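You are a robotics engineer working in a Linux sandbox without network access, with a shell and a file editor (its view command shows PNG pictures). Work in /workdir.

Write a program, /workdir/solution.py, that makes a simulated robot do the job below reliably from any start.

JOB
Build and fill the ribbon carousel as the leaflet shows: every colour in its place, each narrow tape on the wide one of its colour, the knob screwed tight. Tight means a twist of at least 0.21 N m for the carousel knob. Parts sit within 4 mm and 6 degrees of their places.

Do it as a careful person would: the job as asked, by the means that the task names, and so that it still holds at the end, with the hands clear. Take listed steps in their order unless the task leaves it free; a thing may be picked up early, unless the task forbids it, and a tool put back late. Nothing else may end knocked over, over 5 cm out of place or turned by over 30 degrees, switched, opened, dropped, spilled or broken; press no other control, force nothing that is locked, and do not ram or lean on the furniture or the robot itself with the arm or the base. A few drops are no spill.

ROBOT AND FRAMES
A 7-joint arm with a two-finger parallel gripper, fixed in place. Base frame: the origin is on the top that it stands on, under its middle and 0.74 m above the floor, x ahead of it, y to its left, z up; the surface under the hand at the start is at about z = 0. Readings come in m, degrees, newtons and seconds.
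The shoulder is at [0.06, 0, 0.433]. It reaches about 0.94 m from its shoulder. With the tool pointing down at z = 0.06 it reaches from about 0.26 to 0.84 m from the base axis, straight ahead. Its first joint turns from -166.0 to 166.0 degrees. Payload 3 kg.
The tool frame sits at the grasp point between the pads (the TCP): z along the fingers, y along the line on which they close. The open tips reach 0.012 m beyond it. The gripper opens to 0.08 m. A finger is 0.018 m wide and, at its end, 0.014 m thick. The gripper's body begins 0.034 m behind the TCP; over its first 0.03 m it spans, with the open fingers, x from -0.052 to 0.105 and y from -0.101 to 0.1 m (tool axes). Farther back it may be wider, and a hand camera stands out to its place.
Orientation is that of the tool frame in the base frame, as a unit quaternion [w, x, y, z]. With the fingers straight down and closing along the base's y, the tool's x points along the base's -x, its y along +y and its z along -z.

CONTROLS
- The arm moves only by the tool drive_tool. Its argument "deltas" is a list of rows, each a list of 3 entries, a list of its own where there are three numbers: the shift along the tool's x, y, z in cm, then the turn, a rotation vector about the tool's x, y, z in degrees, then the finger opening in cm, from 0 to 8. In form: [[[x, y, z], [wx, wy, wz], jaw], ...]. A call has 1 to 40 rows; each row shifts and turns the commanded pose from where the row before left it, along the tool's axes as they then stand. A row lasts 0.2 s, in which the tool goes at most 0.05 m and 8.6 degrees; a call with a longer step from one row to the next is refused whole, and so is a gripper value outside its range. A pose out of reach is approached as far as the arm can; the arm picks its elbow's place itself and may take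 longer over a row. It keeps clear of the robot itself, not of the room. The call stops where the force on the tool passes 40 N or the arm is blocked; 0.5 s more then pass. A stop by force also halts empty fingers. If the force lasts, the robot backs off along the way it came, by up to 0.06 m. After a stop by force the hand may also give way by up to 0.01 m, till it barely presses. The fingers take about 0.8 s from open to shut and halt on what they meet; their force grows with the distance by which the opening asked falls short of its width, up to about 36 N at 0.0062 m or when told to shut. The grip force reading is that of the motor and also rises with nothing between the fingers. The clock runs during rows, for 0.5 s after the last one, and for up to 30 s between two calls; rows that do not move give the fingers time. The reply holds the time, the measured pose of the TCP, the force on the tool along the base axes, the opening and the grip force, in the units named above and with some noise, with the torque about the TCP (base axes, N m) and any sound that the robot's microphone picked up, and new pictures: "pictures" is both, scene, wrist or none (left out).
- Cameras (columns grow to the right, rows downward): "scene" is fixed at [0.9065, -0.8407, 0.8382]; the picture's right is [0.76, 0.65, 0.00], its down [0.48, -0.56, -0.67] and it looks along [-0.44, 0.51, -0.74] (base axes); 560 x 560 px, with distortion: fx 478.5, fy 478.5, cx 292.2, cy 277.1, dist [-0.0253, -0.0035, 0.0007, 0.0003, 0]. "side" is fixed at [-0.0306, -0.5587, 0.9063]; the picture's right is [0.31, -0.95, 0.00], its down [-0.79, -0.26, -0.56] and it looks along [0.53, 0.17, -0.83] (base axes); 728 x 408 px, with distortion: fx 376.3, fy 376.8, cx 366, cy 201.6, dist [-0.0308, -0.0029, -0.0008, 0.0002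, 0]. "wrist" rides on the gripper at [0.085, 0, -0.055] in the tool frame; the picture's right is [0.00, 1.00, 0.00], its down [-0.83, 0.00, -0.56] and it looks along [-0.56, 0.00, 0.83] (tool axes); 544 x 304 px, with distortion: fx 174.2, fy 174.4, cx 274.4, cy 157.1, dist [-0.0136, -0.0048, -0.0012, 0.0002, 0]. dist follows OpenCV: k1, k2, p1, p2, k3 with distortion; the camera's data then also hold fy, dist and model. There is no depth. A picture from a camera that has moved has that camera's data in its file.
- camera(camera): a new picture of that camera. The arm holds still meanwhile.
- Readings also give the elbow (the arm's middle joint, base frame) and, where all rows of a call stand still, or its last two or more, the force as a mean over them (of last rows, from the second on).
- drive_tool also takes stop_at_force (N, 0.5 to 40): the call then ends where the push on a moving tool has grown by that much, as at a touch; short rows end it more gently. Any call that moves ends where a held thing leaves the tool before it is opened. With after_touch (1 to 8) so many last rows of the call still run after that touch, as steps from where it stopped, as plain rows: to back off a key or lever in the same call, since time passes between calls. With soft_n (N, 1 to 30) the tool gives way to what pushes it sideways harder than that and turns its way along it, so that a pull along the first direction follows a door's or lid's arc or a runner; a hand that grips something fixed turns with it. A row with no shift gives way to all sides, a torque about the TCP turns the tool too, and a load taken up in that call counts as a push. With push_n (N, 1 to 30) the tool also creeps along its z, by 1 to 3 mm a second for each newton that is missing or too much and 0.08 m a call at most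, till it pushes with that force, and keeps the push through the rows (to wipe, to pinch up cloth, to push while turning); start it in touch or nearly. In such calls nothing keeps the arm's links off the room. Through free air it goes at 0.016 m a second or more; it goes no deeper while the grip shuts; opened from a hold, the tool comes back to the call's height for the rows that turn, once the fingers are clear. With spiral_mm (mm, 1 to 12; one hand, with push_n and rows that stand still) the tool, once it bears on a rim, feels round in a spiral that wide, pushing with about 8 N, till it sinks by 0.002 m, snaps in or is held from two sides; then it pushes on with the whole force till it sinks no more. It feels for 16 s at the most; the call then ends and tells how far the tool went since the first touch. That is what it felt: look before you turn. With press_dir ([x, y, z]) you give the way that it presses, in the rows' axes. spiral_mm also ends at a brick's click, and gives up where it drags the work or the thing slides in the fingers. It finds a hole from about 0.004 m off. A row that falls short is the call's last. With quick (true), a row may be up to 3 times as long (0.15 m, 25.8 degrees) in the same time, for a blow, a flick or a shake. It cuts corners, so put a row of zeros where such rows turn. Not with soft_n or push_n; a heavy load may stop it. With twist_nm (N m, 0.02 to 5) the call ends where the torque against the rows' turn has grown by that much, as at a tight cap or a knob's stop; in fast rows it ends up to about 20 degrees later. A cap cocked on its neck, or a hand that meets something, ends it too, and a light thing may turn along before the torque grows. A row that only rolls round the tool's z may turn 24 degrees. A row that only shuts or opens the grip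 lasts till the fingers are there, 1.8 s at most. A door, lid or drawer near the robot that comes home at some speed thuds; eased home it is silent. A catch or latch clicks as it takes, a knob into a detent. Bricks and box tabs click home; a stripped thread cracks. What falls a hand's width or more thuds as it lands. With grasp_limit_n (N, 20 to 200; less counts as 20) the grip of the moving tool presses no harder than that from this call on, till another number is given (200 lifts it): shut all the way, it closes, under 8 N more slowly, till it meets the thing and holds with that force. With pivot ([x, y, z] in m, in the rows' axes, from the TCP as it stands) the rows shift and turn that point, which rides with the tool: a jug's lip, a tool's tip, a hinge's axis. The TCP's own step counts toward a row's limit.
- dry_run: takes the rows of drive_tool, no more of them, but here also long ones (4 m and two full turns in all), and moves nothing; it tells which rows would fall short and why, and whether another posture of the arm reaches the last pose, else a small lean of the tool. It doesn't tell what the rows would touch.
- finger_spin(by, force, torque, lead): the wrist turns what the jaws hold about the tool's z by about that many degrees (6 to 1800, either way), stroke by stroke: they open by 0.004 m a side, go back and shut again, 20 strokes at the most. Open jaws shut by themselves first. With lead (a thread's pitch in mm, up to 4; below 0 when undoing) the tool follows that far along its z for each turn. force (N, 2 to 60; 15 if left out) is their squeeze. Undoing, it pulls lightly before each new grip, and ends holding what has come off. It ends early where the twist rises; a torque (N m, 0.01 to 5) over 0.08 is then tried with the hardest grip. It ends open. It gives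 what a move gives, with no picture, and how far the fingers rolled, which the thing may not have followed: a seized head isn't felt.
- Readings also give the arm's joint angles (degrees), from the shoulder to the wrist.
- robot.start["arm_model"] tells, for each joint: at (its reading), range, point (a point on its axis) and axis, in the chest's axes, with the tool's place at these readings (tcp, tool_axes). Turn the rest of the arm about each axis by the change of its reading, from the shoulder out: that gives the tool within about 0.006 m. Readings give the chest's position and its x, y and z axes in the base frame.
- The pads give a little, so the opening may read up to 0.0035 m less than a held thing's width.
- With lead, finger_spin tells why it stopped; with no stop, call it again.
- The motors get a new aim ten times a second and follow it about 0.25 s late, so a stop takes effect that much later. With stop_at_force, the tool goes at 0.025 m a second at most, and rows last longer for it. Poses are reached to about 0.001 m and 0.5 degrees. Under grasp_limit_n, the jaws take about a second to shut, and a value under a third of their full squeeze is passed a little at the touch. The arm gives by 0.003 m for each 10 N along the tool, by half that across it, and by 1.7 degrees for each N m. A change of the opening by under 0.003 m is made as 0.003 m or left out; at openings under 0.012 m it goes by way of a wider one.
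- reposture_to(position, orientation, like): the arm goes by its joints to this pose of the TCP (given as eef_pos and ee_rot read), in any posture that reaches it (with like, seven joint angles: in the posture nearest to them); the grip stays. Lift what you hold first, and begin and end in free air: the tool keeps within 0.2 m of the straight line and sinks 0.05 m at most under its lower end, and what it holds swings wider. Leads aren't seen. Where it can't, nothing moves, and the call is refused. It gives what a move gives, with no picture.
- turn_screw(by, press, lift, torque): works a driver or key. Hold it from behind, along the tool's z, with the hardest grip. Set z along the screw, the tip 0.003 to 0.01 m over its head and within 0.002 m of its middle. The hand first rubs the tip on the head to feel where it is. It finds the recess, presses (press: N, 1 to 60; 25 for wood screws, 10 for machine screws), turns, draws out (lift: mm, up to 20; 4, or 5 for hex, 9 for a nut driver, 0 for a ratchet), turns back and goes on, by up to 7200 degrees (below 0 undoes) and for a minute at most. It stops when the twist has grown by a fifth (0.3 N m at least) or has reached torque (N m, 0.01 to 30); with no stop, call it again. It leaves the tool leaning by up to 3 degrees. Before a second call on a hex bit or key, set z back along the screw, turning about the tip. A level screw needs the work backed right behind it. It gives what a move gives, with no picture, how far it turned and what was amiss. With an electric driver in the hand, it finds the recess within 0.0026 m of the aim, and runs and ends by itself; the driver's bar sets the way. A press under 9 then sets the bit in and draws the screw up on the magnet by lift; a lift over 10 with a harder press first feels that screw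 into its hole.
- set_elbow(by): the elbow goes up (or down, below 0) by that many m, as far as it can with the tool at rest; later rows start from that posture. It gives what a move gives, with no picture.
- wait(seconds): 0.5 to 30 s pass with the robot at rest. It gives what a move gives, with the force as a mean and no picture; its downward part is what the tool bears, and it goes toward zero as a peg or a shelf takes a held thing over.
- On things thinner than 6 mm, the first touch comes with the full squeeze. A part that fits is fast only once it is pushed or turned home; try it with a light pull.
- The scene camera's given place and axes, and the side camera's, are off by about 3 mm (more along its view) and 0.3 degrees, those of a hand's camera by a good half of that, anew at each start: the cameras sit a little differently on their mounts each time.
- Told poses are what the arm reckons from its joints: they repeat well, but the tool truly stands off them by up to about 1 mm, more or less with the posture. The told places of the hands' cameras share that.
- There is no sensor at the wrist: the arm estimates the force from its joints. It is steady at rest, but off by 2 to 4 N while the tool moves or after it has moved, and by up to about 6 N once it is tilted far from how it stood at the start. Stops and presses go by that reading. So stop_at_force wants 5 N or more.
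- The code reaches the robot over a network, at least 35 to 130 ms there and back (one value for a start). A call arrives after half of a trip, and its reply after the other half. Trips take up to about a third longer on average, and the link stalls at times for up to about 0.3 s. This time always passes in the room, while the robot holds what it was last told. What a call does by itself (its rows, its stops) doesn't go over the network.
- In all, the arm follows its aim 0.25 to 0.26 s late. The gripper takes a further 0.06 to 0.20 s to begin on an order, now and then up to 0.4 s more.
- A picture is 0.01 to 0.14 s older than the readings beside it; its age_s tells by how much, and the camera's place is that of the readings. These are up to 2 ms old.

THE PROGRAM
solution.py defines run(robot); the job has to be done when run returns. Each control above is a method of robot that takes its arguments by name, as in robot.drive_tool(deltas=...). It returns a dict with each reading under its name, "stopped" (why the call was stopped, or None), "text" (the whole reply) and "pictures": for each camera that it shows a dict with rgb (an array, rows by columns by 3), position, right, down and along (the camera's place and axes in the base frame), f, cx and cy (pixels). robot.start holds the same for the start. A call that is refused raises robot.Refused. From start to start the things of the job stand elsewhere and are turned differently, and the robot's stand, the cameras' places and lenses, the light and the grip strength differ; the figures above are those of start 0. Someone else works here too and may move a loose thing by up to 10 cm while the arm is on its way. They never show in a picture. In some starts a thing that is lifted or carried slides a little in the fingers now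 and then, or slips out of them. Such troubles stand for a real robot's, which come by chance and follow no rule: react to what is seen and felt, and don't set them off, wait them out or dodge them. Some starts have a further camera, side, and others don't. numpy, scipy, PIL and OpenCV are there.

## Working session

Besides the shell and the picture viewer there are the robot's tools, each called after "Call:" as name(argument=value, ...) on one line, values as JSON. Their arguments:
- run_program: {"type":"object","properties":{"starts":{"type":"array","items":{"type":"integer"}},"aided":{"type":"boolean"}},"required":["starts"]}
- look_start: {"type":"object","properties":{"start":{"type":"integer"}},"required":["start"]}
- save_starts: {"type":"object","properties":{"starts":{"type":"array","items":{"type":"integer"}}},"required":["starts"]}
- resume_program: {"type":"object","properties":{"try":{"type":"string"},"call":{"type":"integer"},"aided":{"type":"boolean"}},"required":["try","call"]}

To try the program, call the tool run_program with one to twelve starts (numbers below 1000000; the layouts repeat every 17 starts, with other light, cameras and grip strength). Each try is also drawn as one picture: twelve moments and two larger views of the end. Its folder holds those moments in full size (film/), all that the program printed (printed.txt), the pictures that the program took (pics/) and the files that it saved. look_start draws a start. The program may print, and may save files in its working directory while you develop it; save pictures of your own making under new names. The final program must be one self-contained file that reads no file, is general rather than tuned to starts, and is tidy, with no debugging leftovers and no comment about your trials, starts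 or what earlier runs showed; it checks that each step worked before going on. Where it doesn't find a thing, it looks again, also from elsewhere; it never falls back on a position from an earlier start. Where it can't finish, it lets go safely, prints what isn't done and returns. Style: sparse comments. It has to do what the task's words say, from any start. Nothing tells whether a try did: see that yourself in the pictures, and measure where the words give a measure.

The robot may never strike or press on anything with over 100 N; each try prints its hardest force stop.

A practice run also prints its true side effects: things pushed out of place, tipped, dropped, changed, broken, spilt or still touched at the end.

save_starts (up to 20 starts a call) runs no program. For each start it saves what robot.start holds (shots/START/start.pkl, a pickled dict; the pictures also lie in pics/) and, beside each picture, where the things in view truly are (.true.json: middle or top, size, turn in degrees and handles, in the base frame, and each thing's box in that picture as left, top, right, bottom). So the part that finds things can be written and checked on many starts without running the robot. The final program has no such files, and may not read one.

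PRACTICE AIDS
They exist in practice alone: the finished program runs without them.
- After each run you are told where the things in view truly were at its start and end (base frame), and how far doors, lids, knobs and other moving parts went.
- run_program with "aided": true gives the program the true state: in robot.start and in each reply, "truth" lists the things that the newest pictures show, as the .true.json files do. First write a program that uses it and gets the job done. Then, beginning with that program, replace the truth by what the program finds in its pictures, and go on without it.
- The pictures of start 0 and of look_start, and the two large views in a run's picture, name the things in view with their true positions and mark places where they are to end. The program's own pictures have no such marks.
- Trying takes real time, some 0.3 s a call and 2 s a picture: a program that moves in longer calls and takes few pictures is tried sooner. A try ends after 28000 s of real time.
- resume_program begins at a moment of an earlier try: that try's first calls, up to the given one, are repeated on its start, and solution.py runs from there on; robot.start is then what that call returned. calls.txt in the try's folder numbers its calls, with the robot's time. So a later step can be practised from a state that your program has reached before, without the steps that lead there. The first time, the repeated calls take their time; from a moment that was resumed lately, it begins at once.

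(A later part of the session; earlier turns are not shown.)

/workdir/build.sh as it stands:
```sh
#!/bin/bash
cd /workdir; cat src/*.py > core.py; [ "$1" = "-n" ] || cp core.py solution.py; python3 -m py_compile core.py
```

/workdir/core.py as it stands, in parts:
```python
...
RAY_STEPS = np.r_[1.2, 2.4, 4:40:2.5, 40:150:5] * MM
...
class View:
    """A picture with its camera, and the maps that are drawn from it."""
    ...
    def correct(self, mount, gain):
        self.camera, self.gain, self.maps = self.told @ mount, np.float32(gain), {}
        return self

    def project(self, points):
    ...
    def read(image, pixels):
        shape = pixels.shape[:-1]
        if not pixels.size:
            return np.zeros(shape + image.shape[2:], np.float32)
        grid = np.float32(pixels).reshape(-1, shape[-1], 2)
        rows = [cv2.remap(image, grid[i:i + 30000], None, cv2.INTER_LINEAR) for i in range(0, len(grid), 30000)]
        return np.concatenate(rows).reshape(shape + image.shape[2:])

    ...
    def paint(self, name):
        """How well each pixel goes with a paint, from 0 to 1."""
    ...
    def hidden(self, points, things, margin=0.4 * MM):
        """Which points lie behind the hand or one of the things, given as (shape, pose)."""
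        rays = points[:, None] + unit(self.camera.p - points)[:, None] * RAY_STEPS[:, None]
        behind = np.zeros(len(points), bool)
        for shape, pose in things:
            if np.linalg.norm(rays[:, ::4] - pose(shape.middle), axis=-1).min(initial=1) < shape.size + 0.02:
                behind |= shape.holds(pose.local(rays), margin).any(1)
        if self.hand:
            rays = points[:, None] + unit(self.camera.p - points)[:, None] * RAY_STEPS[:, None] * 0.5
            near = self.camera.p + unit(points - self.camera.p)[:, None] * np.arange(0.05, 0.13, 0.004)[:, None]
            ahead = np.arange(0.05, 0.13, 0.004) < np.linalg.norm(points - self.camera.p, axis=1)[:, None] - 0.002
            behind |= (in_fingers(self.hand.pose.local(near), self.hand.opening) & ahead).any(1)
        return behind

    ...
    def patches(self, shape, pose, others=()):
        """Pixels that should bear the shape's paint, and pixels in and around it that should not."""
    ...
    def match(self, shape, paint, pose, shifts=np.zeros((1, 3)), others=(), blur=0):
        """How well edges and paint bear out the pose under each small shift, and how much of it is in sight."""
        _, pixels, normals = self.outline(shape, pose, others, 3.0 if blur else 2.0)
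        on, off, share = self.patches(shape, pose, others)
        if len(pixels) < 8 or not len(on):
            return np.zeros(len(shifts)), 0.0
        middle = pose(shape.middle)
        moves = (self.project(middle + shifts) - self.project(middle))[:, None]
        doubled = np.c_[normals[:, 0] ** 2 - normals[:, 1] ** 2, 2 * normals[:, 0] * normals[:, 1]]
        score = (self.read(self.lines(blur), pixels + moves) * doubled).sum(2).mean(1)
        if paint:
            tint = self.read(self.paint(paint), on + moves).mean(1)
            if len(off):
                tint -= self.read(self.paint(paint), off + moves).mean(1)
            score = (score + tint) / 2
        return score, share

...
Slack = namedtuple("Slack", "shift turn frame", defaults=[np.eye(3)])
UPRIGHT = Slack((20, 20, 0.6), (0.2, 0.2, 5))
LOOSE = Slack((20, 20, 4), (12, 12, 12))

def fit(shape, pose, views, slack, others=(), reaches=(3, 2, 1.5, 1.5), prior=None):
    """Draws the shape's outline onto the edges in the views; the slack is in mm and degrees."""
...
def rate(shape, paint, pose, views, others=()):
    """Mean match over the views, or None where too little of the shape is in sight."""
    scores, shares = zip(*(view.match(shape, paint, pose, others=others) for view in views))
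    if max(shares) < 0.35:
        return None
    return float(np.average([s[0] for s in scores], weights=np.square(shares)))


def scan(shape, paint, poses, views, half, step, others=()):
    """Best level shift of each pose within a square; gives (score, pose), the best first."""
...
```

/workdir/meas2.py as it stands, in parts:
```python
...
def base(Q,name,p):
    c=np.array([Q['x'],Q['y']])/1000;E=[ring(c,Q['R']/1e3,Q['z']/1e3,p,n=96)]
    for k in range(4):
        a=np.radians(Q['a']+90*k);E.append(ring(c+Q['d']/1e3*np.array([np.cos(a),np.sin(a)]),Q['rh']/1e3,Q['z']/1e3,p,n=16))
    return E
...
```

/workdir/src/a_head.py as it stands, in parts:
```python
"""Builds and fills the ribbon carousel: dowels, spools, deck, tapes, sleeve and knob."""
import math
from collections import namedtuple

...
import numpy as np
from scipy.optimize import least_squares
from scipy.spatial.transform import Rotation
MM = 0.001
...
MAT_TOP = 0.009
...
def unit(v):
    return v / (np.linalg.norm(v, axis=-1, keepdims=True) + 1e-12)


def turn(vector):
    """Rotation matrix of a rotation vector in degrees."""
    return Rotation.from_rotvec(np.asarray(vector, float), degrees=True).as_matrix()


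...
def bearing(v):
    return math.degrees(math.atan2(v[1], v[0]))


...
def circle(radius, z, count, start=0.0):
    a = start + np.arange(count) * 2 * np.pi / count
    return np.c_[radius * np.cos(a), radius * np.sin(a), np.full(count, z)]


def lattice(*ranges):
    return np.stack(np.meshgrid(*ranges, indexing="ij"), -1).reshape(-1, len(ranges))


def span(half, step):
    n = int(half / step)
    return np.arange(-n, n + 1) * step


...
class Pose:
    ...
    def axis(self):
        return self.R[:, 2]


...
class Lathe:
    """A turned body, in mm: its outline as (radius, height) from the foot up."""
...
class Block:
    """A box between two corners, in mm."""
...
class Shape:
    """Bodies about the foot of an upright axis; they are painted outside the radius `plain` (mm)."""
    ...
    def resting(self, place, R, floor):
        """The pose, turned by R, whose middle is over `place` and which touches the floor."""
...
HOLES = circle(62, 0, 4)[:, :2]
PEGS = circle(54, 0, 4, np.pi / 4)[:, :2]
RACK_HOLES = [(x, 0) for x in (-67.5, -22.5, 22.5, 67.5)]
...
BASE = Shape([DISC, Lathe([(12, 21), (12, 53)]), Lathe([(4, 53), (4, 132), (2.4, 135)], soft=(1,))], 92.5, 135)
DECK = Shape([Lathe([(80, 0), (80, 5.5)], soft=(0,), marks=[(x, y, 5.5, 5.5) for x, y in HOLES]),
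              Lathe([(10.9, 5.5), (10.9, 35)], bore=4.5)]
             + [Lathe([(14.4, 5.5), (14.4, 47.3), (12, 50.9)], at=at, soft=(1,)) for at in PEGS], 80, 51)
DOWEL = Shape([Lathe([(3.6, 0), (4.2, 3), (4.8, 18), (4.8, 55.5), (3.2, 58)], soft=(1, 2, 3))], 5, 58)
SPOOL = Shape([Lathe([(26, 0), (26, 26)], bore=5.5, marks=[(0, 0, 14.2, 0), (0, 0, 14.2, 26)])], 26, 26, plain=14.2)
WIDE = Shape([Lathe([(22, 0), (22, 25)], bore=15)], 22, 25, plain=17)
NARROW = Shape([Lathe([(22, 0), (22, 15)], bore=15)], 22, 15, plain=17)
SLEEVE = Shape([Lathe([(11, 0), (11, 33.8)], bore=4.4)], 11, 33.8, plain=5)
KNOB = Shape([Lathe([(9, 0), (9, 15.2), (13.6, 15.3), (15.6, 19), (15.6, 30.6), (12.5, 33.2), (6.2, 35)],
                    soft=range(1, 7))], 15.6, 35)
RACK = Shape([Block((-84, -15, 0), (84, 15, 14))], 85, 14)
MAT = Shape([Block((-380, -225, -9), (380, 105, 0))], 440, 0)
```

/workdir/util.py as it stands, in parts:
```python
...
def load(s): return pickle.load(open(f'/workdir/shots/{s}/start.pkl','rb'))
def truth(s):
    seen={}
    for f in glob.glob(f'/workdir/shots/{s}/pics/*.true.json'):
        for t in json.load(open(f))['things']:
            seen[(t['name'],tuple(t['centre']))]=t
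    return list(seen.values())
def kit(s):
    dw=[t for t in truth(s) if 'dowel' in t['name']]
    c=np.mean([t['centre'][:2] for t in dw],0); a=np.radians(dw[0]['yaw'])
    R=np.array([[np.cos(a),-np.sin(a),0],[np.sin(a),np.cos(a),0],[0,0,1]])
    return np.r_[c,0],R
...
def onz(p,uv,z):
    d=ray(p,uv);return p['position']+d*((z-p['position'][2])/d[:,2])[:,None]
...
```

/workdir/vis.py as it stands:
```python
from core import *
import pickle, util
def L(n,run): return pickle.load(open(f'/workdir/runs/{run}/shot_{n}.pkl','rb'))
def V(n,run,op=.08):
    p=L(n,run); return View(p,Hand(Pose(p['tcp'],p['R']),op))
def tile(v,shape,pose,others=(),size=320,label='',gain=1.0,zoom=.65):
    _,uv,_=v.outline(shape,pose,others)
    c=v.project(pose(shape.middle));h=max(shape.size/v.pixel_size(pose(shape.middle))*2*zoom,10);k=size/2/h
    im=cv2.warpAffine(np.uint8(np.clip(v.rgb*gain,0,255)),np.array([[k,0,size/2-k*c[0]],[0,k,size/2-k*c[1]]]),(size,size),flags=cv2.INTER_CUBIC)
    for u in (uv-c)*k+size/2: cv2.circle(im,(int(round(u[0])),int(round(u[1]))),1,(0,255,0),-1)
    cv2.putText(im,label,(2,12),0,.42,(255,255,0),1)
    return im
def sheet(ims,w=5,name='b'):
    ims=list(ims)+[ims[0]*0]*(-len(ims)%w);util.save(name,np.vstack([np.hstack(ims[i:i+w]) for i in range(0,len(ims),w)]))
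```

```bash
cd /workdir; sed 's/  */ /g' runs/007_start15/printed.txt | grep -v "^move.*\[\]$" | cut -c1-330 | sed 's/\[.stopped in row.*//' | tail -42
```

```text
move [0.4233 0.0015 0.023 ] err [ 66.3 -133.3 177. ] [-0.13 -0.11 0.46] F [-0.8, 1.4, 0.5] q [-109 -77 96 140 88 76 119] ['out of reach, approached as far as the arm can: row 1 (row 1', 'stops so far: 1, the hardest at 40 N']
grip 0.0 15.6 [-0.8, 1.4, 0.5] [0.4896, -0.1318, 0.2] None
move [0.4233 0.0015 0.083 ] err [ 55.2 -114.9 99.1] [-0.04 -0.46 0.8 ] F [-1.1, 1.0, 0.5] q [-105 -79 98 143 92 76 119] ['out of reach, approached as far as the arm can: row 1 (row 1', 'stops so far: 1, the hardest at 40 N']
move [0.4233 0.0015 0.21 ] err [ 45.7 -96.5 -22.7] [ 0.75 -0.52 1.27] F [0.4, 0.0, -0.6] q [-104 -64 100 146 86 64 119] ['out of reach, approached as far as the arm can: row 1 (row 1', 'stops so far: 1, the hardest at 40 N']
move [0.5187 0.0787 0.21 ] err [ -49.6 -173.7 -22.7] [-0.44 -3.11 84.13] F [0.4, 0.1, -0.5] q [-104 -64 100 146 86 64 119] ['out of reach, approached as far as the arm can: row 1 (row 1', 'stops so far: 1, the hardest at 40 N']
move [0.5187 0.0787 0.137 ] err [ -48.4 -170.4 49.4] [-0.01 -0. 0.46] F [1.5, 2.1, 1.0] q [-102 -74 98 146 90 72 119] ['out of reach, approached as far as the arm can: row 1 (row 1', 'stops so far: 1, the hardest at 40 N']
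move [0.5187 0.0787 0.104 ] err [ -46.9 -163.8 78.2] [-0.03 -0.47 0.57] F [-0.6, 0.9, 0.6] q [-101 -71 100 146 90 69 119] ['out of reach, approached as far as the arm can: row 1 (row 1', 'stops so far: 1, the hardest at 40 N']
 seat error 75.2
grip 0.0543 0.0 [-0.7, 1.0, 0.5] [0.4718, -0.0852, 0.1822] None
move [0.5187 0.0787 0.157 ] err [ -46.8 -162.8 25.2] [ 0. 0. -0.11] F [-1.1, 1.0, 0.5] q [-101 -71 100 146 90 69 119] ['out of reach, approached as far as the arm can: row 1 (row 1', 'stops so far: 1, the hardest at 40 N']
move [0.5187 0.0787 0.21 ] err [ -46.9 -161.9 -27.7] [0. 0. 0.] F [-1.0, 0.2, 1.1] q [-101 -71 100 146 90 69 119] ['out of reach, approached as far as the arm can: row 1 (row 1', 'stops so far: 1, the hardest at 40 N']
move [0.7919 0.1314 0.21 ] err [-320.1 -214.6 -27.9] [ -2.19 -3.7 130.14] F [-0.8, 0.2, 1.2] q [-101 -70 100 146 90 69 119] ['out of reach, approached as far as the arm can: row 1 (row 1', 'stops so far: 1, the hardest at 40 N']
move [0.7919 0.1314 0.036 ] err [-317.9 -213.7 144.6] [0. 0.11 0. ] F [-0.5, 0.4, 1.2] q [-102 -69 100 146 90 68 119] ['out of reach, approached as far as the arm can: row 1 (row 1', 'stops so far: 1, the hardest at 40 N']
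grip 0.0 14.7 [-0.4, 0.4, 1.3] [0.474, -0.0823, 0.1806] None
move [0.7919 0.1314 0.096 ] err [-310.6 -209.5 81.7] [ 0.43 -0.6 0.34] F [0.5, 0.3, 0.9] q [-102 -69 101 144 90 68 119] ['out of reach, approached as far as the arm can: row 1 (row 1', 'stops so far: 1, the hardest at 40 N']
move [0.7919 0.1314 0.21 ] err [-300.1 -204.4 -30. ] [ 0.05 -0.83 1.24] F [-2.3, 0.7, 1.1] q [-100 -79 99 144 95 76 119] ['out of reach, approached as far as the arm can: row 1 (row 1', 'stops so far: 1, the hardest at 40 N']
move [0.5187 0.1327 0.21 ] err [ -26.7 -205.8 -29.7] [ -3.53 -5.06 131.69] F [-2.0, 1.7, 0.5] q [-102 -72 100 143 92 70 118] ['out of reach, approached as far as the arm can: row 1 (row 1', 'stops so far: 1, the hardest at 40 N']
move [0.5187 0.1327 0.179 ] err [ -26.6 -203.6 2.1] [0. 0. 0.] F [-1.2, 1.6, 1.5] q [-102 -67 101 143 90 66 119] ['out of reach, approached as far as the arm can: row 1 (row 1', 'stops so far: 1, the hardest at 40 N']
move [0.5187 0.1327 0.121 ] err [ -24.4 -194.8 57.3] [ 0.42 -0.48 0.58] F [0.1, 2.2, 0.5] q [-100 -74 100 144 94 72 119] ['out of reach, approached as far as the arm can: row 1 (row 1', 'stops so far: 1, the hardest at 40 N']
 seat error 54.3
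grip 0.032 0.0 [0.6, 1.9, 0.3] [0.4943, -0.0621, 0.1783] None
move [0.5187 0.1327 0.174 ] err [ -22.4 -190.7 4.9] [-0.02 -0.01 0.46] F [-0.1, 1.2, -0.1] q [-102 -63 103 143 89 62 119] ['out of reach, approached as far as the arm can: row 1 (row 1', 'stops so far: 1, the hardest at 40 N']
move [0.5187 0.1327 0.21 ] err [ -22.1 -181.9 -28.9] [ 0.43 -0.6 0.46] F [-1.5, 1.3, 0.5] q [-101 -60 103 144 88 59 119] ['out of reach, approached as far as the arm can: row 1 (row 1', 'stops so far: 1, the hardest at 40 N']
move [ 0.485 -0.085 0.21 ] err [-0.1 -0.3 0. ] [-0.04 -0.11 0.33] F [0.5, 1.9, 0.6] q [-104 -53 100 144 72 55 -14] ['stops so far: 1, the hardest at 40 N']
move [ 0.485 -0.085 0.09 ] err [-0.3 -0.7 -0.5] [-0.15 -0.06 0.23] F [-1.3, 3.1, 0.5] q [-118 -60 121 137 90 48 -22] ['stops so far: 1, the hardest at 40 N']
knob 0.5896869513298455 [ 0.45981789 -0.08812979 0.00884854]
move [ 0.4598 -0.0881 0.09 ] err [0.2 0.4 0. ] [-0.09 -0.21 0.23] F [0.0, 3.6, 0.7] q [-117 -59 121 141 92 47 -25] ['stops so far: 1, the hardest at 40 N']
move [ 0.4598 -0.0881 0.09 ] err [0.2 0. 0. ] [-0.04 -0.11 0.23] F [-0.1, 3.2, 0.6] q [-117 -59 121 141 92 47 -25] ['mean force: [-0.2, 3.25, 0.62]', 'stops so far: 1, the hardest at 40 N']
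knob 0.5579726490885892 [ 0.45926433 -0.08811589 0.0087699 ]
move [ 0.4593 -0.0881 0.09 ] err [ 0. -0.4 -0.2] [-0.04 -0.11 0.23] F [-0.1, 2.9, 0.7] q [-117 -59 121 141 92 47 -25] ['stops so far: 1, the hardest at 40 N']
move [ 0.4593 -0.0881 0.09 ] err [ 0. -0.5 -0.2] [-0.04 -0.11 0.23] F [-0.2, 2.9, 0.7] q [-117 -59 121 141 92 47 -25] ['mean force: [-0.2, 2.86, 0.72]', 'stops so far: 1, the hardest at 40 N']
knob 0.5635837251385685 [ 0.45939952 -0.08791207 0.00883523]
move [ 0.4594 -0.0879 0.035 ] err [-0.5 -0.5 -0.6] [-0.04 -0.11 0.23] F [0.2, 2.4, 0.8] q [-122 -66 129 136 100 46 -28] ['stops so far: 1, the hardest at 40 N']
grip 0.0308 20.3 [-0.4, 2.8, 0.8] [0.4594, -0.0888, 0.0342] None
move [ 0.4594 -0.0879 0.1 ] err [-0.1 -0.7 -0.6] [-0.04 -0.11 0.23] F [0.1, 2.2, 0.2] q [-116 -58 119 142 90 48 -24] ['stops so far: 1, the hardest at 40 N']
move [ 0.4594 -0.0879 0.21 ] err [-0.4 0. -0.3] [-0.04 -0.11 0.23] F [0.3, 1.2, 1.1] q [-101 -50 98 148 72 53 -16] ['stops so far: 1, the hardest at 40 N']
move [0.5187 0.1327 0.21 ] err [-1.6 0.2 -0.9] [ 0. 0. -0.23] F [0.5, 1.0, 0.4] q [-87 -42 108 137 62 47 -70] ['stops so far: 1, the hardest at 40 N']
move [0.5187 0.1327 0.177 ] err [-1.1 -0.6 -0.8] [ 0.04 -0.11 0.28] F [1.0, 1.9, 0.7] q [-92 -45 114 136 66 44 -73] ['stops so far: 1, the hardest at 40 N']
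move [0.5187 0.1327 0.155 ] err [-0.4 0. 10.9] [-0.06 -0.15 0.28] F [1.7, 1.4, 1.8] q [-94 -46 116 135 68 44 -74] ['stops so far: 1, the hardest at 40 N', 'stopped in row 1: the force on the tool changed by as much a']
[0.5183, 0.133, 0.1627] 201.8 [-0.14, -0.16, 0.02] 0.0476 None ['mean force: [-1.04, 1.81, -0.06]', 'stops so far: 1, the hardest at 40 N', 'fingers rolled: 720.0', 'strokes: 6']
[0.5181, 0.1327, 0.1596] 252.8 [-0.07, -0.16, 0.01] 0.0475 None ['mean force: [-0.44, 1.16, 0.7]', 'stops so far: 1, the hardest at 40 N', 'fingers rolled: 720.0', 'strokes: 6']
[0.518, 0.1327, 0.1571] 311.6 [-0.01, -0.22, 0.1] 0.0475 the twist at the wrist rose to the torque asked for ['mean force: [-0.7, 1.23, 1.07]', 'stops so far: 1, the hardest at 40 N', 'fingers rolled: 710.0', 'strokes: 7', 'stopped: the twist at the wrist rose to the torque asked for']
```

```bash
cd /workdir; sed 's/  */ /g' runs/007_start15/printed.txt | grep -n "seat error\|deck\|^grip" | head -24 | cut -c1-100 | tr '\n' ';'; echo;  sed 's/  */ /g' runs/007_start15/printed.txt | sed -n 54,66p | cut -c1-200 | sed 's/err.*F \[/F [/'
```

```text
4:grip 0.0095 19.4 [0.3, 1.7, 2.1] [0.5801, -0.0251, 0.059] None;9: seat error 13.9;10:grip 0.0305 0.1 [0.2, 1.2, 0.9] [0.4748, 0.1767, 0.0788] None;15:grip 0.0092 20.4 [0.6, 1.8, 1.1] [0.6126, 0.007, 0.0607] None;20: seat error 15.5;21:grip 0.0303 0.1 [0.8, 1.3, 1.8] [0.4752, 0.0889, 0.0804] None;26:grip 0.0095 19.9 [-1.3, 1.9, 0.1] [0.6441, 0.0384, 0.0591] None;31: seat error -0.3;32:grip 0.0305 0.0 [-1.2, 0.5, 1.8] [0.5629, 0.0889, 0.0646] None;37:grip 0.0095 20.3 [-0.4, 2.0, 1.3] [0.675, 0.0701, 0.0589] None;42: seat error -0.2;43:grip 0.0305 0.0 [0.2, 2.0, 0.8] [0.5626, 0.1754, 0.0646] None;48:grip 0.0512 19.6 [-2.3, 1.6, 0.7] [0.5904, 0.2858, 0.0275] None;54: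 seat error 0.1;55:grip 0.0622 0.0 [0.3, 1.1, 2.1] [0.4737, 0.1754, 0.049] None;60:grip 0.0289 19.9 [-1.4, 2.5, 2.5] [0.355, -0.0591, 0.0541] None;63:deck in hand [ 1.08638393 -0.21329863 -1.32392817] [ 0.15444069 -2.25841612 -0.41893725] 0.477806;66:deck over [-205.43514156 -185.34320664 159.11764604] [-1.73475559 -5.90974982 42.07544036];68: seat error 97.8;69:grip 0.0449 0.1 [0.3, 1.3, -0.9] [0.3726, -0.0508, 0.2049] None;71:[{'name': 'carousel deck', 'centre': [0.322, -0.048, 0.035], 'size': [0.16, 0.16, 0.051], 'yaw': ;75:grip 0.0 15.1 [-0.6, 1.2, 0.6] [0.4729, -0.1658, 0.0465] None;81: seat error 120.5;82:grip 0.0542 0.1 [-0.6, 0.3, 1.1] [0.489, -0.1466, 0.2075] None;
 seat error 0.1
grip 0.0622 0.0 [0.3, 1.1, 2.1] [0.4737, 0.1754, 0.049] None
move [0.4749 0.1765 0.099 ] F [-0.3, 1.3, 0.1] q [ 39 29 -10 142 28 11 47] []
move [0.4749 0.1765 0.21 ] F [-0.5, 2.0, 1.3] q [ 51 10 -27 147 10 25 60] []
move [ 0.3538 -0.0583 0.21 ] F [-0.6, 1.6, 1.3] q [-78 -52 88 167 78 53 119] []
move [ 0.3538 -0.0583 0.055 ] F [-1.1, 2.6, 2.2] q [-107 -61 128 154 111 48 102] []
grip 0.0289 19.9 [-1.4, 2.5, 2.5] [0.355, -0.0591, 0.0541] None
move [ 0.3538 -0.0583 0.115 ] F [0.0, 1.4, -1.2] q [-99 -52 116 160 100 46 106] []
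move [ 0.3538 -0.0583 0.21 ] F [-1.0, 0.7, -1.1] q [-78 -52 88 167 78 54 118] []
deck in hand [ 1.08638393 -0.21329863 -1.32392817] [ 0.15444069 -2.25841612 -0.41893725] 0.4778066364773053
move [0.5187 0.0769 0.21 ] F [-0.8, 1.4, -1.5] q [-78 -82 93 165 91 81 119] ['out of reach, approached as far as the arm can: row 1 (row 1']
move [0.5187 0.0769 0.195 ] F [-0.3, 0.5, -1.9] q [-79 -83 93 165 91 83 119] ['out of reach, approached as far as the arm can: row 1 (row 1']
deck over [-205.43514156 -185.34320664 159.11764604] [-1.73475559 -5.90974982 42.07544036]
```

```bash
cd /workdir
python3 -c "
from util import *
p=load(0)['pictures'];a=p['scene'];b=p['side']
print(onz(a,[(163,129),(246,168),(229,93),(322,117)],.1).round(3));print(onz(b,[(214,295),(150,252)],.1).round(3))
a=load(1)['pictures']['scene'];print(onz(a,[(338,82),(253,150),(170,100)],.1).round(3))
a=load(10)['pictures']['scene'];print(onz(a,[(243,35),(201,124)],.1).round(3),onz(a,[(201,143)],.08))
a=load(2)['pictures']['scene'];print(onz(a,[(204,143),(290,150),(226,80)],.1).round(3))
"
cat > src/c_world.py <<'E'

# ---------------------------------------------------------------- the kit

class Part:
    """A loose part: `seat` is its foot in the carousel base's axes (mm), `grip` the height it is taken at,
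    `entry` how far over its seat it first meets its pin or hole."""

    def __init__(self, name, shape, paint, seat, grip, entry, width=None):
        self.name, self.shape, self.paint = name, shape, paint
        self.seat, self.grip, self.entry = np.array(seat) * MM, grip * MM, entry * MM
        self.width = width * MM if width else 2 * shape.radius
        self.pose, self.mounted = None, False

    @property
    def reversible(self):
        return self.shape in (SPOOL, WIDE, NARROW, SLEEVE)


def leaflet_parts():
    """The leaflet's steps in order. Seen from its reader, x runs to the right and y away."""
    spools = dict(zip(("red", "purple", "orange", "teal"), HOLES))
    tapes = dict(zip(("pink", "blue", "yellow", "green"), PEGS))
    return ([Part(f"dowel {i + 1}", DOWEL, "wood", (*at, 6), 50, 15) for i, at in enumerate(HOLES)]
            + [Part(f"{c} spool", SPOOL, c, (*spools[c], 21), 17, 43) for c in ("teal", "orange", "purple", "red")]
            + [Part("deck", DECK, "wood", (0, 0, 53), 38, 82, width=22)]
            + [Part(f"{name} {c} tape", shape, c, (*tapes[c], z), grip, 104 - z)
               for name, shape, z, grip in (("wide", WIDE, 58.5, 20), ("narrow", NARROW, 83.5, 14.5))
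               for c in ("green", "yellow", "blue", "pink")]
            + [Part("sleeve", SLEEVE, "white", (0, 0, 88), 28, 47),
               Part("knob", KNOB, "brown", (0, 0, 122), 26, 13)])


def joined(pieces, like):
    """One shape from (shape, offset) pairs."""
    bodies = []
    for shape, offset in pieces:
        for body in map(copy.copy, shape.bodies):
            if isinstance(body, Lathe):
                body.at, body.z = body.at + (*offset[:2], 0), body.z + offset[2]
                body.marks = [mark + (0, 0, 0, offset[2]) for mark in body.marks]
            bodies.append(body)
    return Shape(bodies, like.radius / MM, like.height / MM)


FULL_RACK = joined([(RACK, (0, 0, 0))] + [(DOWEL, np.array([x, y, 0]) * MM) for x, y in RACK_HOLES], RACK)
LEAFLET = Shape([Block((-210, -297, -6), (210, 0, 0))], 370, 0)
LEAFLET_INK = [(x, y) for x in (-150, -50, 50, 150) for y in (-78, -168)] + [(-100, -245), (100, -250)]
STAND = Shape([Block((-130, -150, 0), (150, 150, 100))], 210, 100)


def upright(shape, place, floor, heading=0.0):
    return shape.resting(place, turn(Z * heading), floor)


def peaks(image, count, spacing):
    top = (image >= cv2.dilate(image, np.ones((spacing, spacing), np.uint8))) & (image > 0.02)
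    rows, columns = np.nonzero(top)
    best = np.argsort(-image[rows, columns])[:count]
    return list(zip(rows[best], columns[best]))


class Bench:
    """What is believed to stand where."""

    def __init__(self):
        self.parts = leaflet_parts()
        self.base = self.mat = self.rack = self.leaflet = None

    def find_base(self, view):
        """Finds the white disc together with the mat around it."""
        disc = Shape([Lathe([(92.5, 9), (92.5, 21)], soft=(0,))], 92.5, 21)
        tiles = [upright(disc, place, MAT_TOP) for place in lattice(span(0.9, 0.08), span(0.9, 0.08))
                 if 0.2 < np.linalg.norm(place) < 0.9]
        found = []
        for _, pose in scan(disc, None, tiles, [view], 0.042, 0.003)[:4]:
            pose = fit(disc, pose, [view], UPRIGHT)
            mats = [Pose(pose.p, turn(Z * heading)) for heading in range(0, 360, 2)]
            score, mat = scan(MAT, None, mats, [view], 0.03, 0.005)[0]
            mat = fit(MAT, mat, [view], UPRIGHT, reaches=(5, 3, 2, 2))
            found.append((min(rate(disc, None, pose, [view]) or 0, 2 * score), pose, mat))
        score, pose, mat = max(found, key=lambda item: item[0], default=(0, None, None))
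        if score > 0.3:
            self.mat = Pose((*mat.p[:2], MAT_TOP), turn(Z * bearing(mat.R[:, 0])))
            self.base = Pose((*pose.p[:2], MAT_TOP), self.mat.R)
        return score > 0.3

    def find_leaflet(self, views):
        """Finds the leaflet by its pictures; it leans back behind the mat."""
        lean = turn(X * 63)
        ink = np.c_[np.array(LEAFLET_INK) * MM, np.zeros(len(LEAFLET_INK))]
        blots = (ink[:, None] + circle(0.012, 0, 6)).reshape(-1, 3)
        paper = (ink[:, None] + X * np.array([[-0.043], [0.043]])).reshape(-1, 3)
        shifts = lattice(span(0.2, 0.005), 0.17 + span(0.06, 0.004), [-MAT_TOP]) @ self.mat.R.T + self.mat.p
        best = (0.0, None)
        for view in views:
            light = np.log(cv2.GaussianBlur(view.rgb.min(2), (0, 0), 1.5) + 10)
            dark = np.minimum(cv2.morphologyEx(light, cv2.MORPH_BLACKHAT, np.ones((41, 41), np.uint8)), 0.6)
            for heading in range(-15, 16, 2):
                R = self.mat.R @ turn(Z * heading) @ lean
                tops = shifts + R @ Y * 0.297
                on, off = (view.read(dark, view.project(tops[:, None] + points @ R.T)).mean(1)
                           for points in (blots, paper))
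                if (on - off).max() > best[0]:
                    best = ((on - off).max(), Pose(tops[(on - off).argmax()], R))
        self.leaflet = best[1]
        return best[0]

    def white_balance(self, views):
        spots = self.base(np.vstack([circle(r, 0.021, 16, 0.2) for r in (0.045, 0.08)]))
        colours = np.vstack([view.read(view.rgb, view.project(spots)[None])[0] for view in views])
        colours = colours[(colours.max(1) < 252) & (colours.mean(1) > 60)]
        if len(colours) < 6:
            return np.ones(3)
        return np.median(colours.mean(1, keepdims=True) / colours * (1.01, 1.0, 0.98), axis=0)

    def overhang(self, place):
        """How far a place lies outside the mat (below 0 inside), and the way out."""
        mat = MAT.bodies[0]
        local = self.mat.local([place[0], place[1], 0])[:2]
        out = np.r_[mat.low[:2] - local, local - mat.high[:2]]
        return out.max(), self.mat.R @ [-X, -Y, X, Y][out.argmax()]

    def floor(self, place):
        return MAT_TOP if self.overhang(place)[0] < 0 else 0.0

    def stances(self, shape, place, lying=False):
        """The ways in which a shape can rest about a place."""
        beyond, out = self.overhang(place)
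        floors = [z for z, fits in ((MAT_TOP, beyond < 0.012), (0.0, beyond > -0.008)) if fits]
        if np.linalg.norm(place[:2] - self.base.p[:2]) < BASE.radius + 0.01:
            floors = [self.base.p[2] + z for z in (0.021, 0.0585)]
        if lying:
            sides = [turn(Z * heading) @ turn(Y * (104 if shape is KNOB else 90))
                     for heading in range(0, 360 if shape in (KNOB, DOWEL) else 180, 15)]
            return [shape.resting(place, R, z) for z in floors for R in sides]
        headings = {DECK: range(0, 90, 8), FULL_RACK: range(0, 180, 4)}.get(shape, [0])
        poses = [upright(shape, place, z, heading) for z in floors for heading in headings]
        if 0.02 < shape.radius < 0.03 and -0.012 < beyond < shape.radius + 0.005:
            poses.append(shape.resting(place, turn(np.cross(Z, out) * 18), 0.0))
        return poses

    def spots(self, shape, paint, view, count, near=None):
        """Places on the table where a view shows a blob of the paint, about the shape's size."""
        step = 0.004
        xs, ys = span(0.5, step), np.arange(-0.3, 0.24, step)
        grid = self.mat(lattice(xs, ys, [0.7 * min(shape.height, 0.026)])).reshape(len(xs), len(ys), 3)
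        tint = view.read(view.paint(paint), view.project(grid))
        size = min(max(shape.radius, 0.008), 0.05) / step
        blobs = cv2.GaussianBlur(tint, (0, 0), 0.6 * size) - 0.8 * cv2.GaussianBlur(tint, (0, 0), 2 * size)
        if near is not None:
            blobs[np.linalg.norm(grid[..., :2] - near[0][:2], axis=-1) > near[1]] = 0
        return [grid[i] for i in peaks(blobs, count, 2 * int(size) + 3)]

    def sightings(self, shape, paint, views, count=5, near=None, lying=False, places=()):
        """Fitted poses for a shape with their scores, the best first."""
        found = []
        others = self.things(fixed=True) if shape is not FULL_RACK else []
        for view in views:
            for place in [*places, *self.spots(shape, paint, view, count, near)]:
                half = 0.04 if shape.radius > 0.05 else 0.014
                stances = self.stances(shape, place, lying)
                for _, pose in scan(shape, paint, stances, [view], half, 0.002, others)[:2]:
                    level = pose.axis[2] > 0.999
                    pose = fit(shape, pose, [view], UPRIGHT if level else TILTED, others, reaches=(2, 1.5))
                    found.append((rate(shape, paint, pose, [view], others) or 0.0, pose))
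        return sorted(found, key=lambda item: -item[0])

    def take_stock(self, views):
        """Shares out the things seen among the parts that lie loose."""
        racks = self.sightings(FULL_RACK, "wood", views, 4) if self.rack is None else []
        if racks and racks[0][0] > FAINT:
            self.rack = racks[0][1]
            for part, at in zip(self.parts, RACK_HOLES):
                part.pose = Pose(self.rack(np.array([*at, 0]) * MM), self.rack.R)
        parts = [part for part in self.parts if not part.mounted and part.shape is not DOWEL]
        places, table = [], {}
        for i, part in enumerate(parts):
            count = 12 if part.shape in (SLEEVE, KNOB) else 4
            for score, pose in self.sightings(part.shape, part.paint, views, count):
                middle = pose(part.shape.middle)[:2]
                j = next((j for j, place in enumerate(places) if np.linalg.norm(place - middle) < 0.025), len(places))
                if j == len(places):
                    places.append(middle)
                table.setdefault((i, j), (score, pose))
        scores = np.zeros((len(parts), len(places)))
        for key, (score, _) in table.items():
            scores[key] = score
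        for i, j in zip(*linear_sum_assignment(-scores)):
            parts[i].score = scores[i, j]
            if scores[i, j] > FAINT:
                parts[i].pose = table[i, j][1]

    def seat(self, part):
        return Pose(self.base(part.seat), self.base.R)

    def carousel(self):
        return joined([(BASE, (0, 0, 0))] + [(part.shape, part.seat) for part in self.parts if part.mounted], BASE)

    def things(self, without=None, fixed=False):
        """The carousel, the rack and, unless only the fixed are asked for, the loose parts, as (shape, pose)."""
        things = [(self.carousel(), self.base)] + ([(RACK, self.rack)] if self.rack else [])
        loose = [part for part in self.parts if part.pose and not part.mounted and part is not without]
        return things + ([] if fixed else [(part.shape, part.pose) for part in loose])

E
python3 - <<'E'
s=open('/workdir/src/a_head.py').read()
s=s.replace("import math\n","import copy\nimport math\n").replace("import least_squares","import least_squares, linear_sum_assignment")
open('/workdir/src/a_head.py','w').write(s)
s=open('/workdir/src/b_see.py').read()
s=s.replace("LOOSE = Slack((20, 20, 4), (12, 12, 12))","TILTED = Slack((20, 20, 1), (4, 4, 4))\nLOOSE = Slack((20, 20, 4), (12, 12, 12))\nFAINT = 0.25")
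s=s.replace("            rays = points[:, None] + unit(self.camera.p - points)[:, None] * RAY_STEPS[:, None] * 0.5\n","")
s=s.replace("        on, off, share = self.patches(shape, pose, others)\n        if len(pixels) < 8 or not len(on):","        on, off, share = self.patches(shape, pose, others) if paint else (pixels, None, 1.0)\n        if len(pixels) < 8 or not len(on):")
open('/workdir/src/b_see.py','w').write(s)
E
./build.sh -n
cat > t2.py <<'E'
from vis import *
import sys,time
from multiprocessing import Pool
def one(s):
    t=time.time();d=util.load(s);v=View(d['pictures']['scene']);b=Bench();ok=b.find_base(v)
    if not ok: return f'{s} NO BASE',None
    c,R=util.kit(s);g=b.white_balance([v]);v.correct(Pose(),g);t1=time.time()-t
    ls=b.find_leaflet([v]);b.take_stock([v]);T=util.truth(s)
    foot=b.mat.local(b.leaflet([0,-.297,0]))
    o=f"{s} base{((b.base.p-c)@R*1000)[:2].round()} mat{b.base.local(b.mat.p)[:2].round(3)} {bearing(R.T@b.mat.R[:,0]):.1f} rack{((b.rack.p-c)*1000)[:2].round() if b.rack else None} leaf {ls:.2f} {foot[:2].round(3)} {bearing(b.mat.R.T@b.leaflet.R[:,0]):.0f} t{t1:.0f}/{time.time()-t:.0f} |"
    key={SPOOL:'ribbon',WIDE:'wide',NARROW:'narrow',DECK:'carousel'}
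    mn=1
    for p in b.parts[4:]:
        if p.shape in key and p.name!='narrow green tape':
            e=min(np.linalg.norm(p.pose(p.shape.middle)[:2]-t['centre'][:2]) for t in T if t['name'].startswith(key[p.shape])) if p.pose else 9
            if e>.015: o+=f' BAD {p.name} {p.score:.2f} {e:.3f};'
            mn=min(mn,p.score)
        elif p.shape not in key: o+=f' {p.name} {p.score:.2f}'
    ims=[tile(v,p.shape,p.pose,size=110,label=f'{s} {p.score:.2f}',zoom=1) if p.pose else np.zeros((110,110,3),np.uint8) for p in b.parts[-2:]]
    return o+f' min {mn:.2f}',ims
if __name__=='__main__':
    cv2.setNumThreads(1);ims=[]
    for o,i in Pool(2).imap(one,eval(sys.argv[1])): print(o);ims+=i or []
    sheet(ims,12)
E
OMP_NUM_THREADS=1 python3 t2.py "range(17)"
```

```text
[[-0.189 -0.137  0.1  ]
 [ 0.131 -0.119  0.1  ]
 [-0.198  0.14   0.1  ]
 [ 0.122  0.215  0.1  ]]
[[ 0.138 -0.147  0.1  ]
 [ 0.182  0.055  0.1  ]]
[[ 0.152  0.206  0.1  ]
 [ 0.131 -0.131  0.1  ]
 [-0.149 -0.079  0.1  ]]
[[ 0.142  0.246  0.1  ]
 [ 0.139 -0.081  0.1  ]] [[ 0.14649114 -0.11281658  0.08      ]]
[[ 0.14  -0.122  0.1  ]
 [ 0.155  0.096  0.1  ]
 [-0.202 -0.123  0.1  ]]
0 base[ -5. 161.] mat[0.003 0.001] 0.2 rack[ 427. -129.] leaf 0.38 [0.04 0.15] -3 t4/12 | sleeve 0.33 knob 0.78 min 0.38
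1 base[ -3. 157.] mat[-0.004  0.001] -0.1 rack[138. 196.] leaf 0.43 [-0.03   0.166] -1 t4/14 | sleeve 0.84 knob 0.57 min 0.67
2 base[ -2. 162.] mat[0.003 0.001] -0.1 rack[ 55. 320.] leaf 0.41 [-0.055  0.138] -1 t3/14 | BAD red spool 0.00 9.000; BAD wide pink tape 0.69 0.243; BAD narrow pink tape 0.77 0.081; sleeve 0.74 knob 0.46 min 0.00
3 base[-13. 166.] mat[0.004 0.001] -0.7 rack[444. 243.] leaf 0.38 [-0.045  0.142] -3 t3/12 | sleeve 0.81 knob 0.64 min 0.39
4 base[ 10. 164.] mat[-0.002  0.003] -0.1 rack[125. 355.] leaf 0.25 [0.03  0.166] 7 t3/11 | BAD orange spool 0.21 9.000; sleeve 0.65 knob 0.49 min 0.21
5 base[  9. 157.] mat[-0.002  0.002] -0.4 rack[ 125. -140.] leaf 0.34 [-0.025  0.166] -3 t3/11 | BAD orange spool 0.41 0.016; BAD purple spool 0.40 0.016; sleeve 0.48 knob 0.44 min 0.40
6 base[ 10. 159.] mat[0.005 0.001] -0.1 rack[ 264. -138.] leaf 0.41 [0.04  0.154] 5 t3/13 | sleeve 0.64 knob 0.60 min 0.62
7 base[ -5. 161.] mat[0.002 0.003] 0.2 rack[398. 232.] leaf 0.42 [0.045 0.154] 5 t3/11 | sleeve 0.31 knob 0.53 min 0.46
8 base[ -7. 160.] mat[-0.025  0.001] -0.1 rack[ 136. -220.] leaf 0.40 [0.1   0.162] 3 t3/11 | sleeve 0.84 knob 0.48 min 0.29
9 base[ -5. 159.] mat[0.002 0.003] 0.1 rack[-333.  -83.] leaf 0.40 [-0.025  0.138] -1 t4/12 | BAD wide pink tape 0.30 0.241; BAD narrow pink tape 0.61 0.112; sleeve 0.87 knob 0.66 min 0.30
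10 base[ 23. 157.] mat[0.013 0.006] -0.7 rack[-174. -289.] leaf 0.40 [0.01  0.178] -3 t3/11 | BAD red spool 0.88 0.015; BAD wide green tape 0.60 0.028; BAD wide yellow tape 0.81 0.023; BAD wide blue tape 0.57 0.136; BAD narrow yellow tape 0.74 0.025; BAD narrow blue tape 0.55 0.134; sleeve 0.61 knob 0.58 min 0.37
11 base[ -9. 166.] mat[-0.007  0.001] -0.6 rack[444. 232.] leaf 0.42 [0.055 0.182] -5 t3/10 | sleeve 0.84 knob 0.66 min 0.53
12 base[ -4. 159.] mat[0.003 0.004] -0.1 rack[-200. -245.] leaf 0.40 [0.105 0.162] 7 t3/11 | sleeve 0.84 knob 0.55 min 0.40
13 base[-13. 160.] mat[-0.005  0.005] -0.1 rack[295. 112.] leaf 0.41 [-0.055  0.17 ] -9 t3/14 | sleeve 0.74 knob 0.55 min 0.58
14 base[ -7. 156.] mat[0.005 0.002] -0.0 rack[-278.  170.] leaf 0.40 [0.055 0.158] 11 t4/13 | sleeve 0.85 knob 0.72 min 0.43
15 base[ 10. 164.] mat[-0.     0.003] -1.5 rack[372. 158.] leaf 0.37 [-0.01   0.166] 3 t4/15 | sleeve 0.48 knob 0.69 min 0.38
16 base[ -5. 163.] mat[0.002 0.002] -0.1 rack[131. 428.] leaf 0.42 [0.03  0.166] -3 t3/12 | sleeve 0.83 knob 0.71 min 0.45
```

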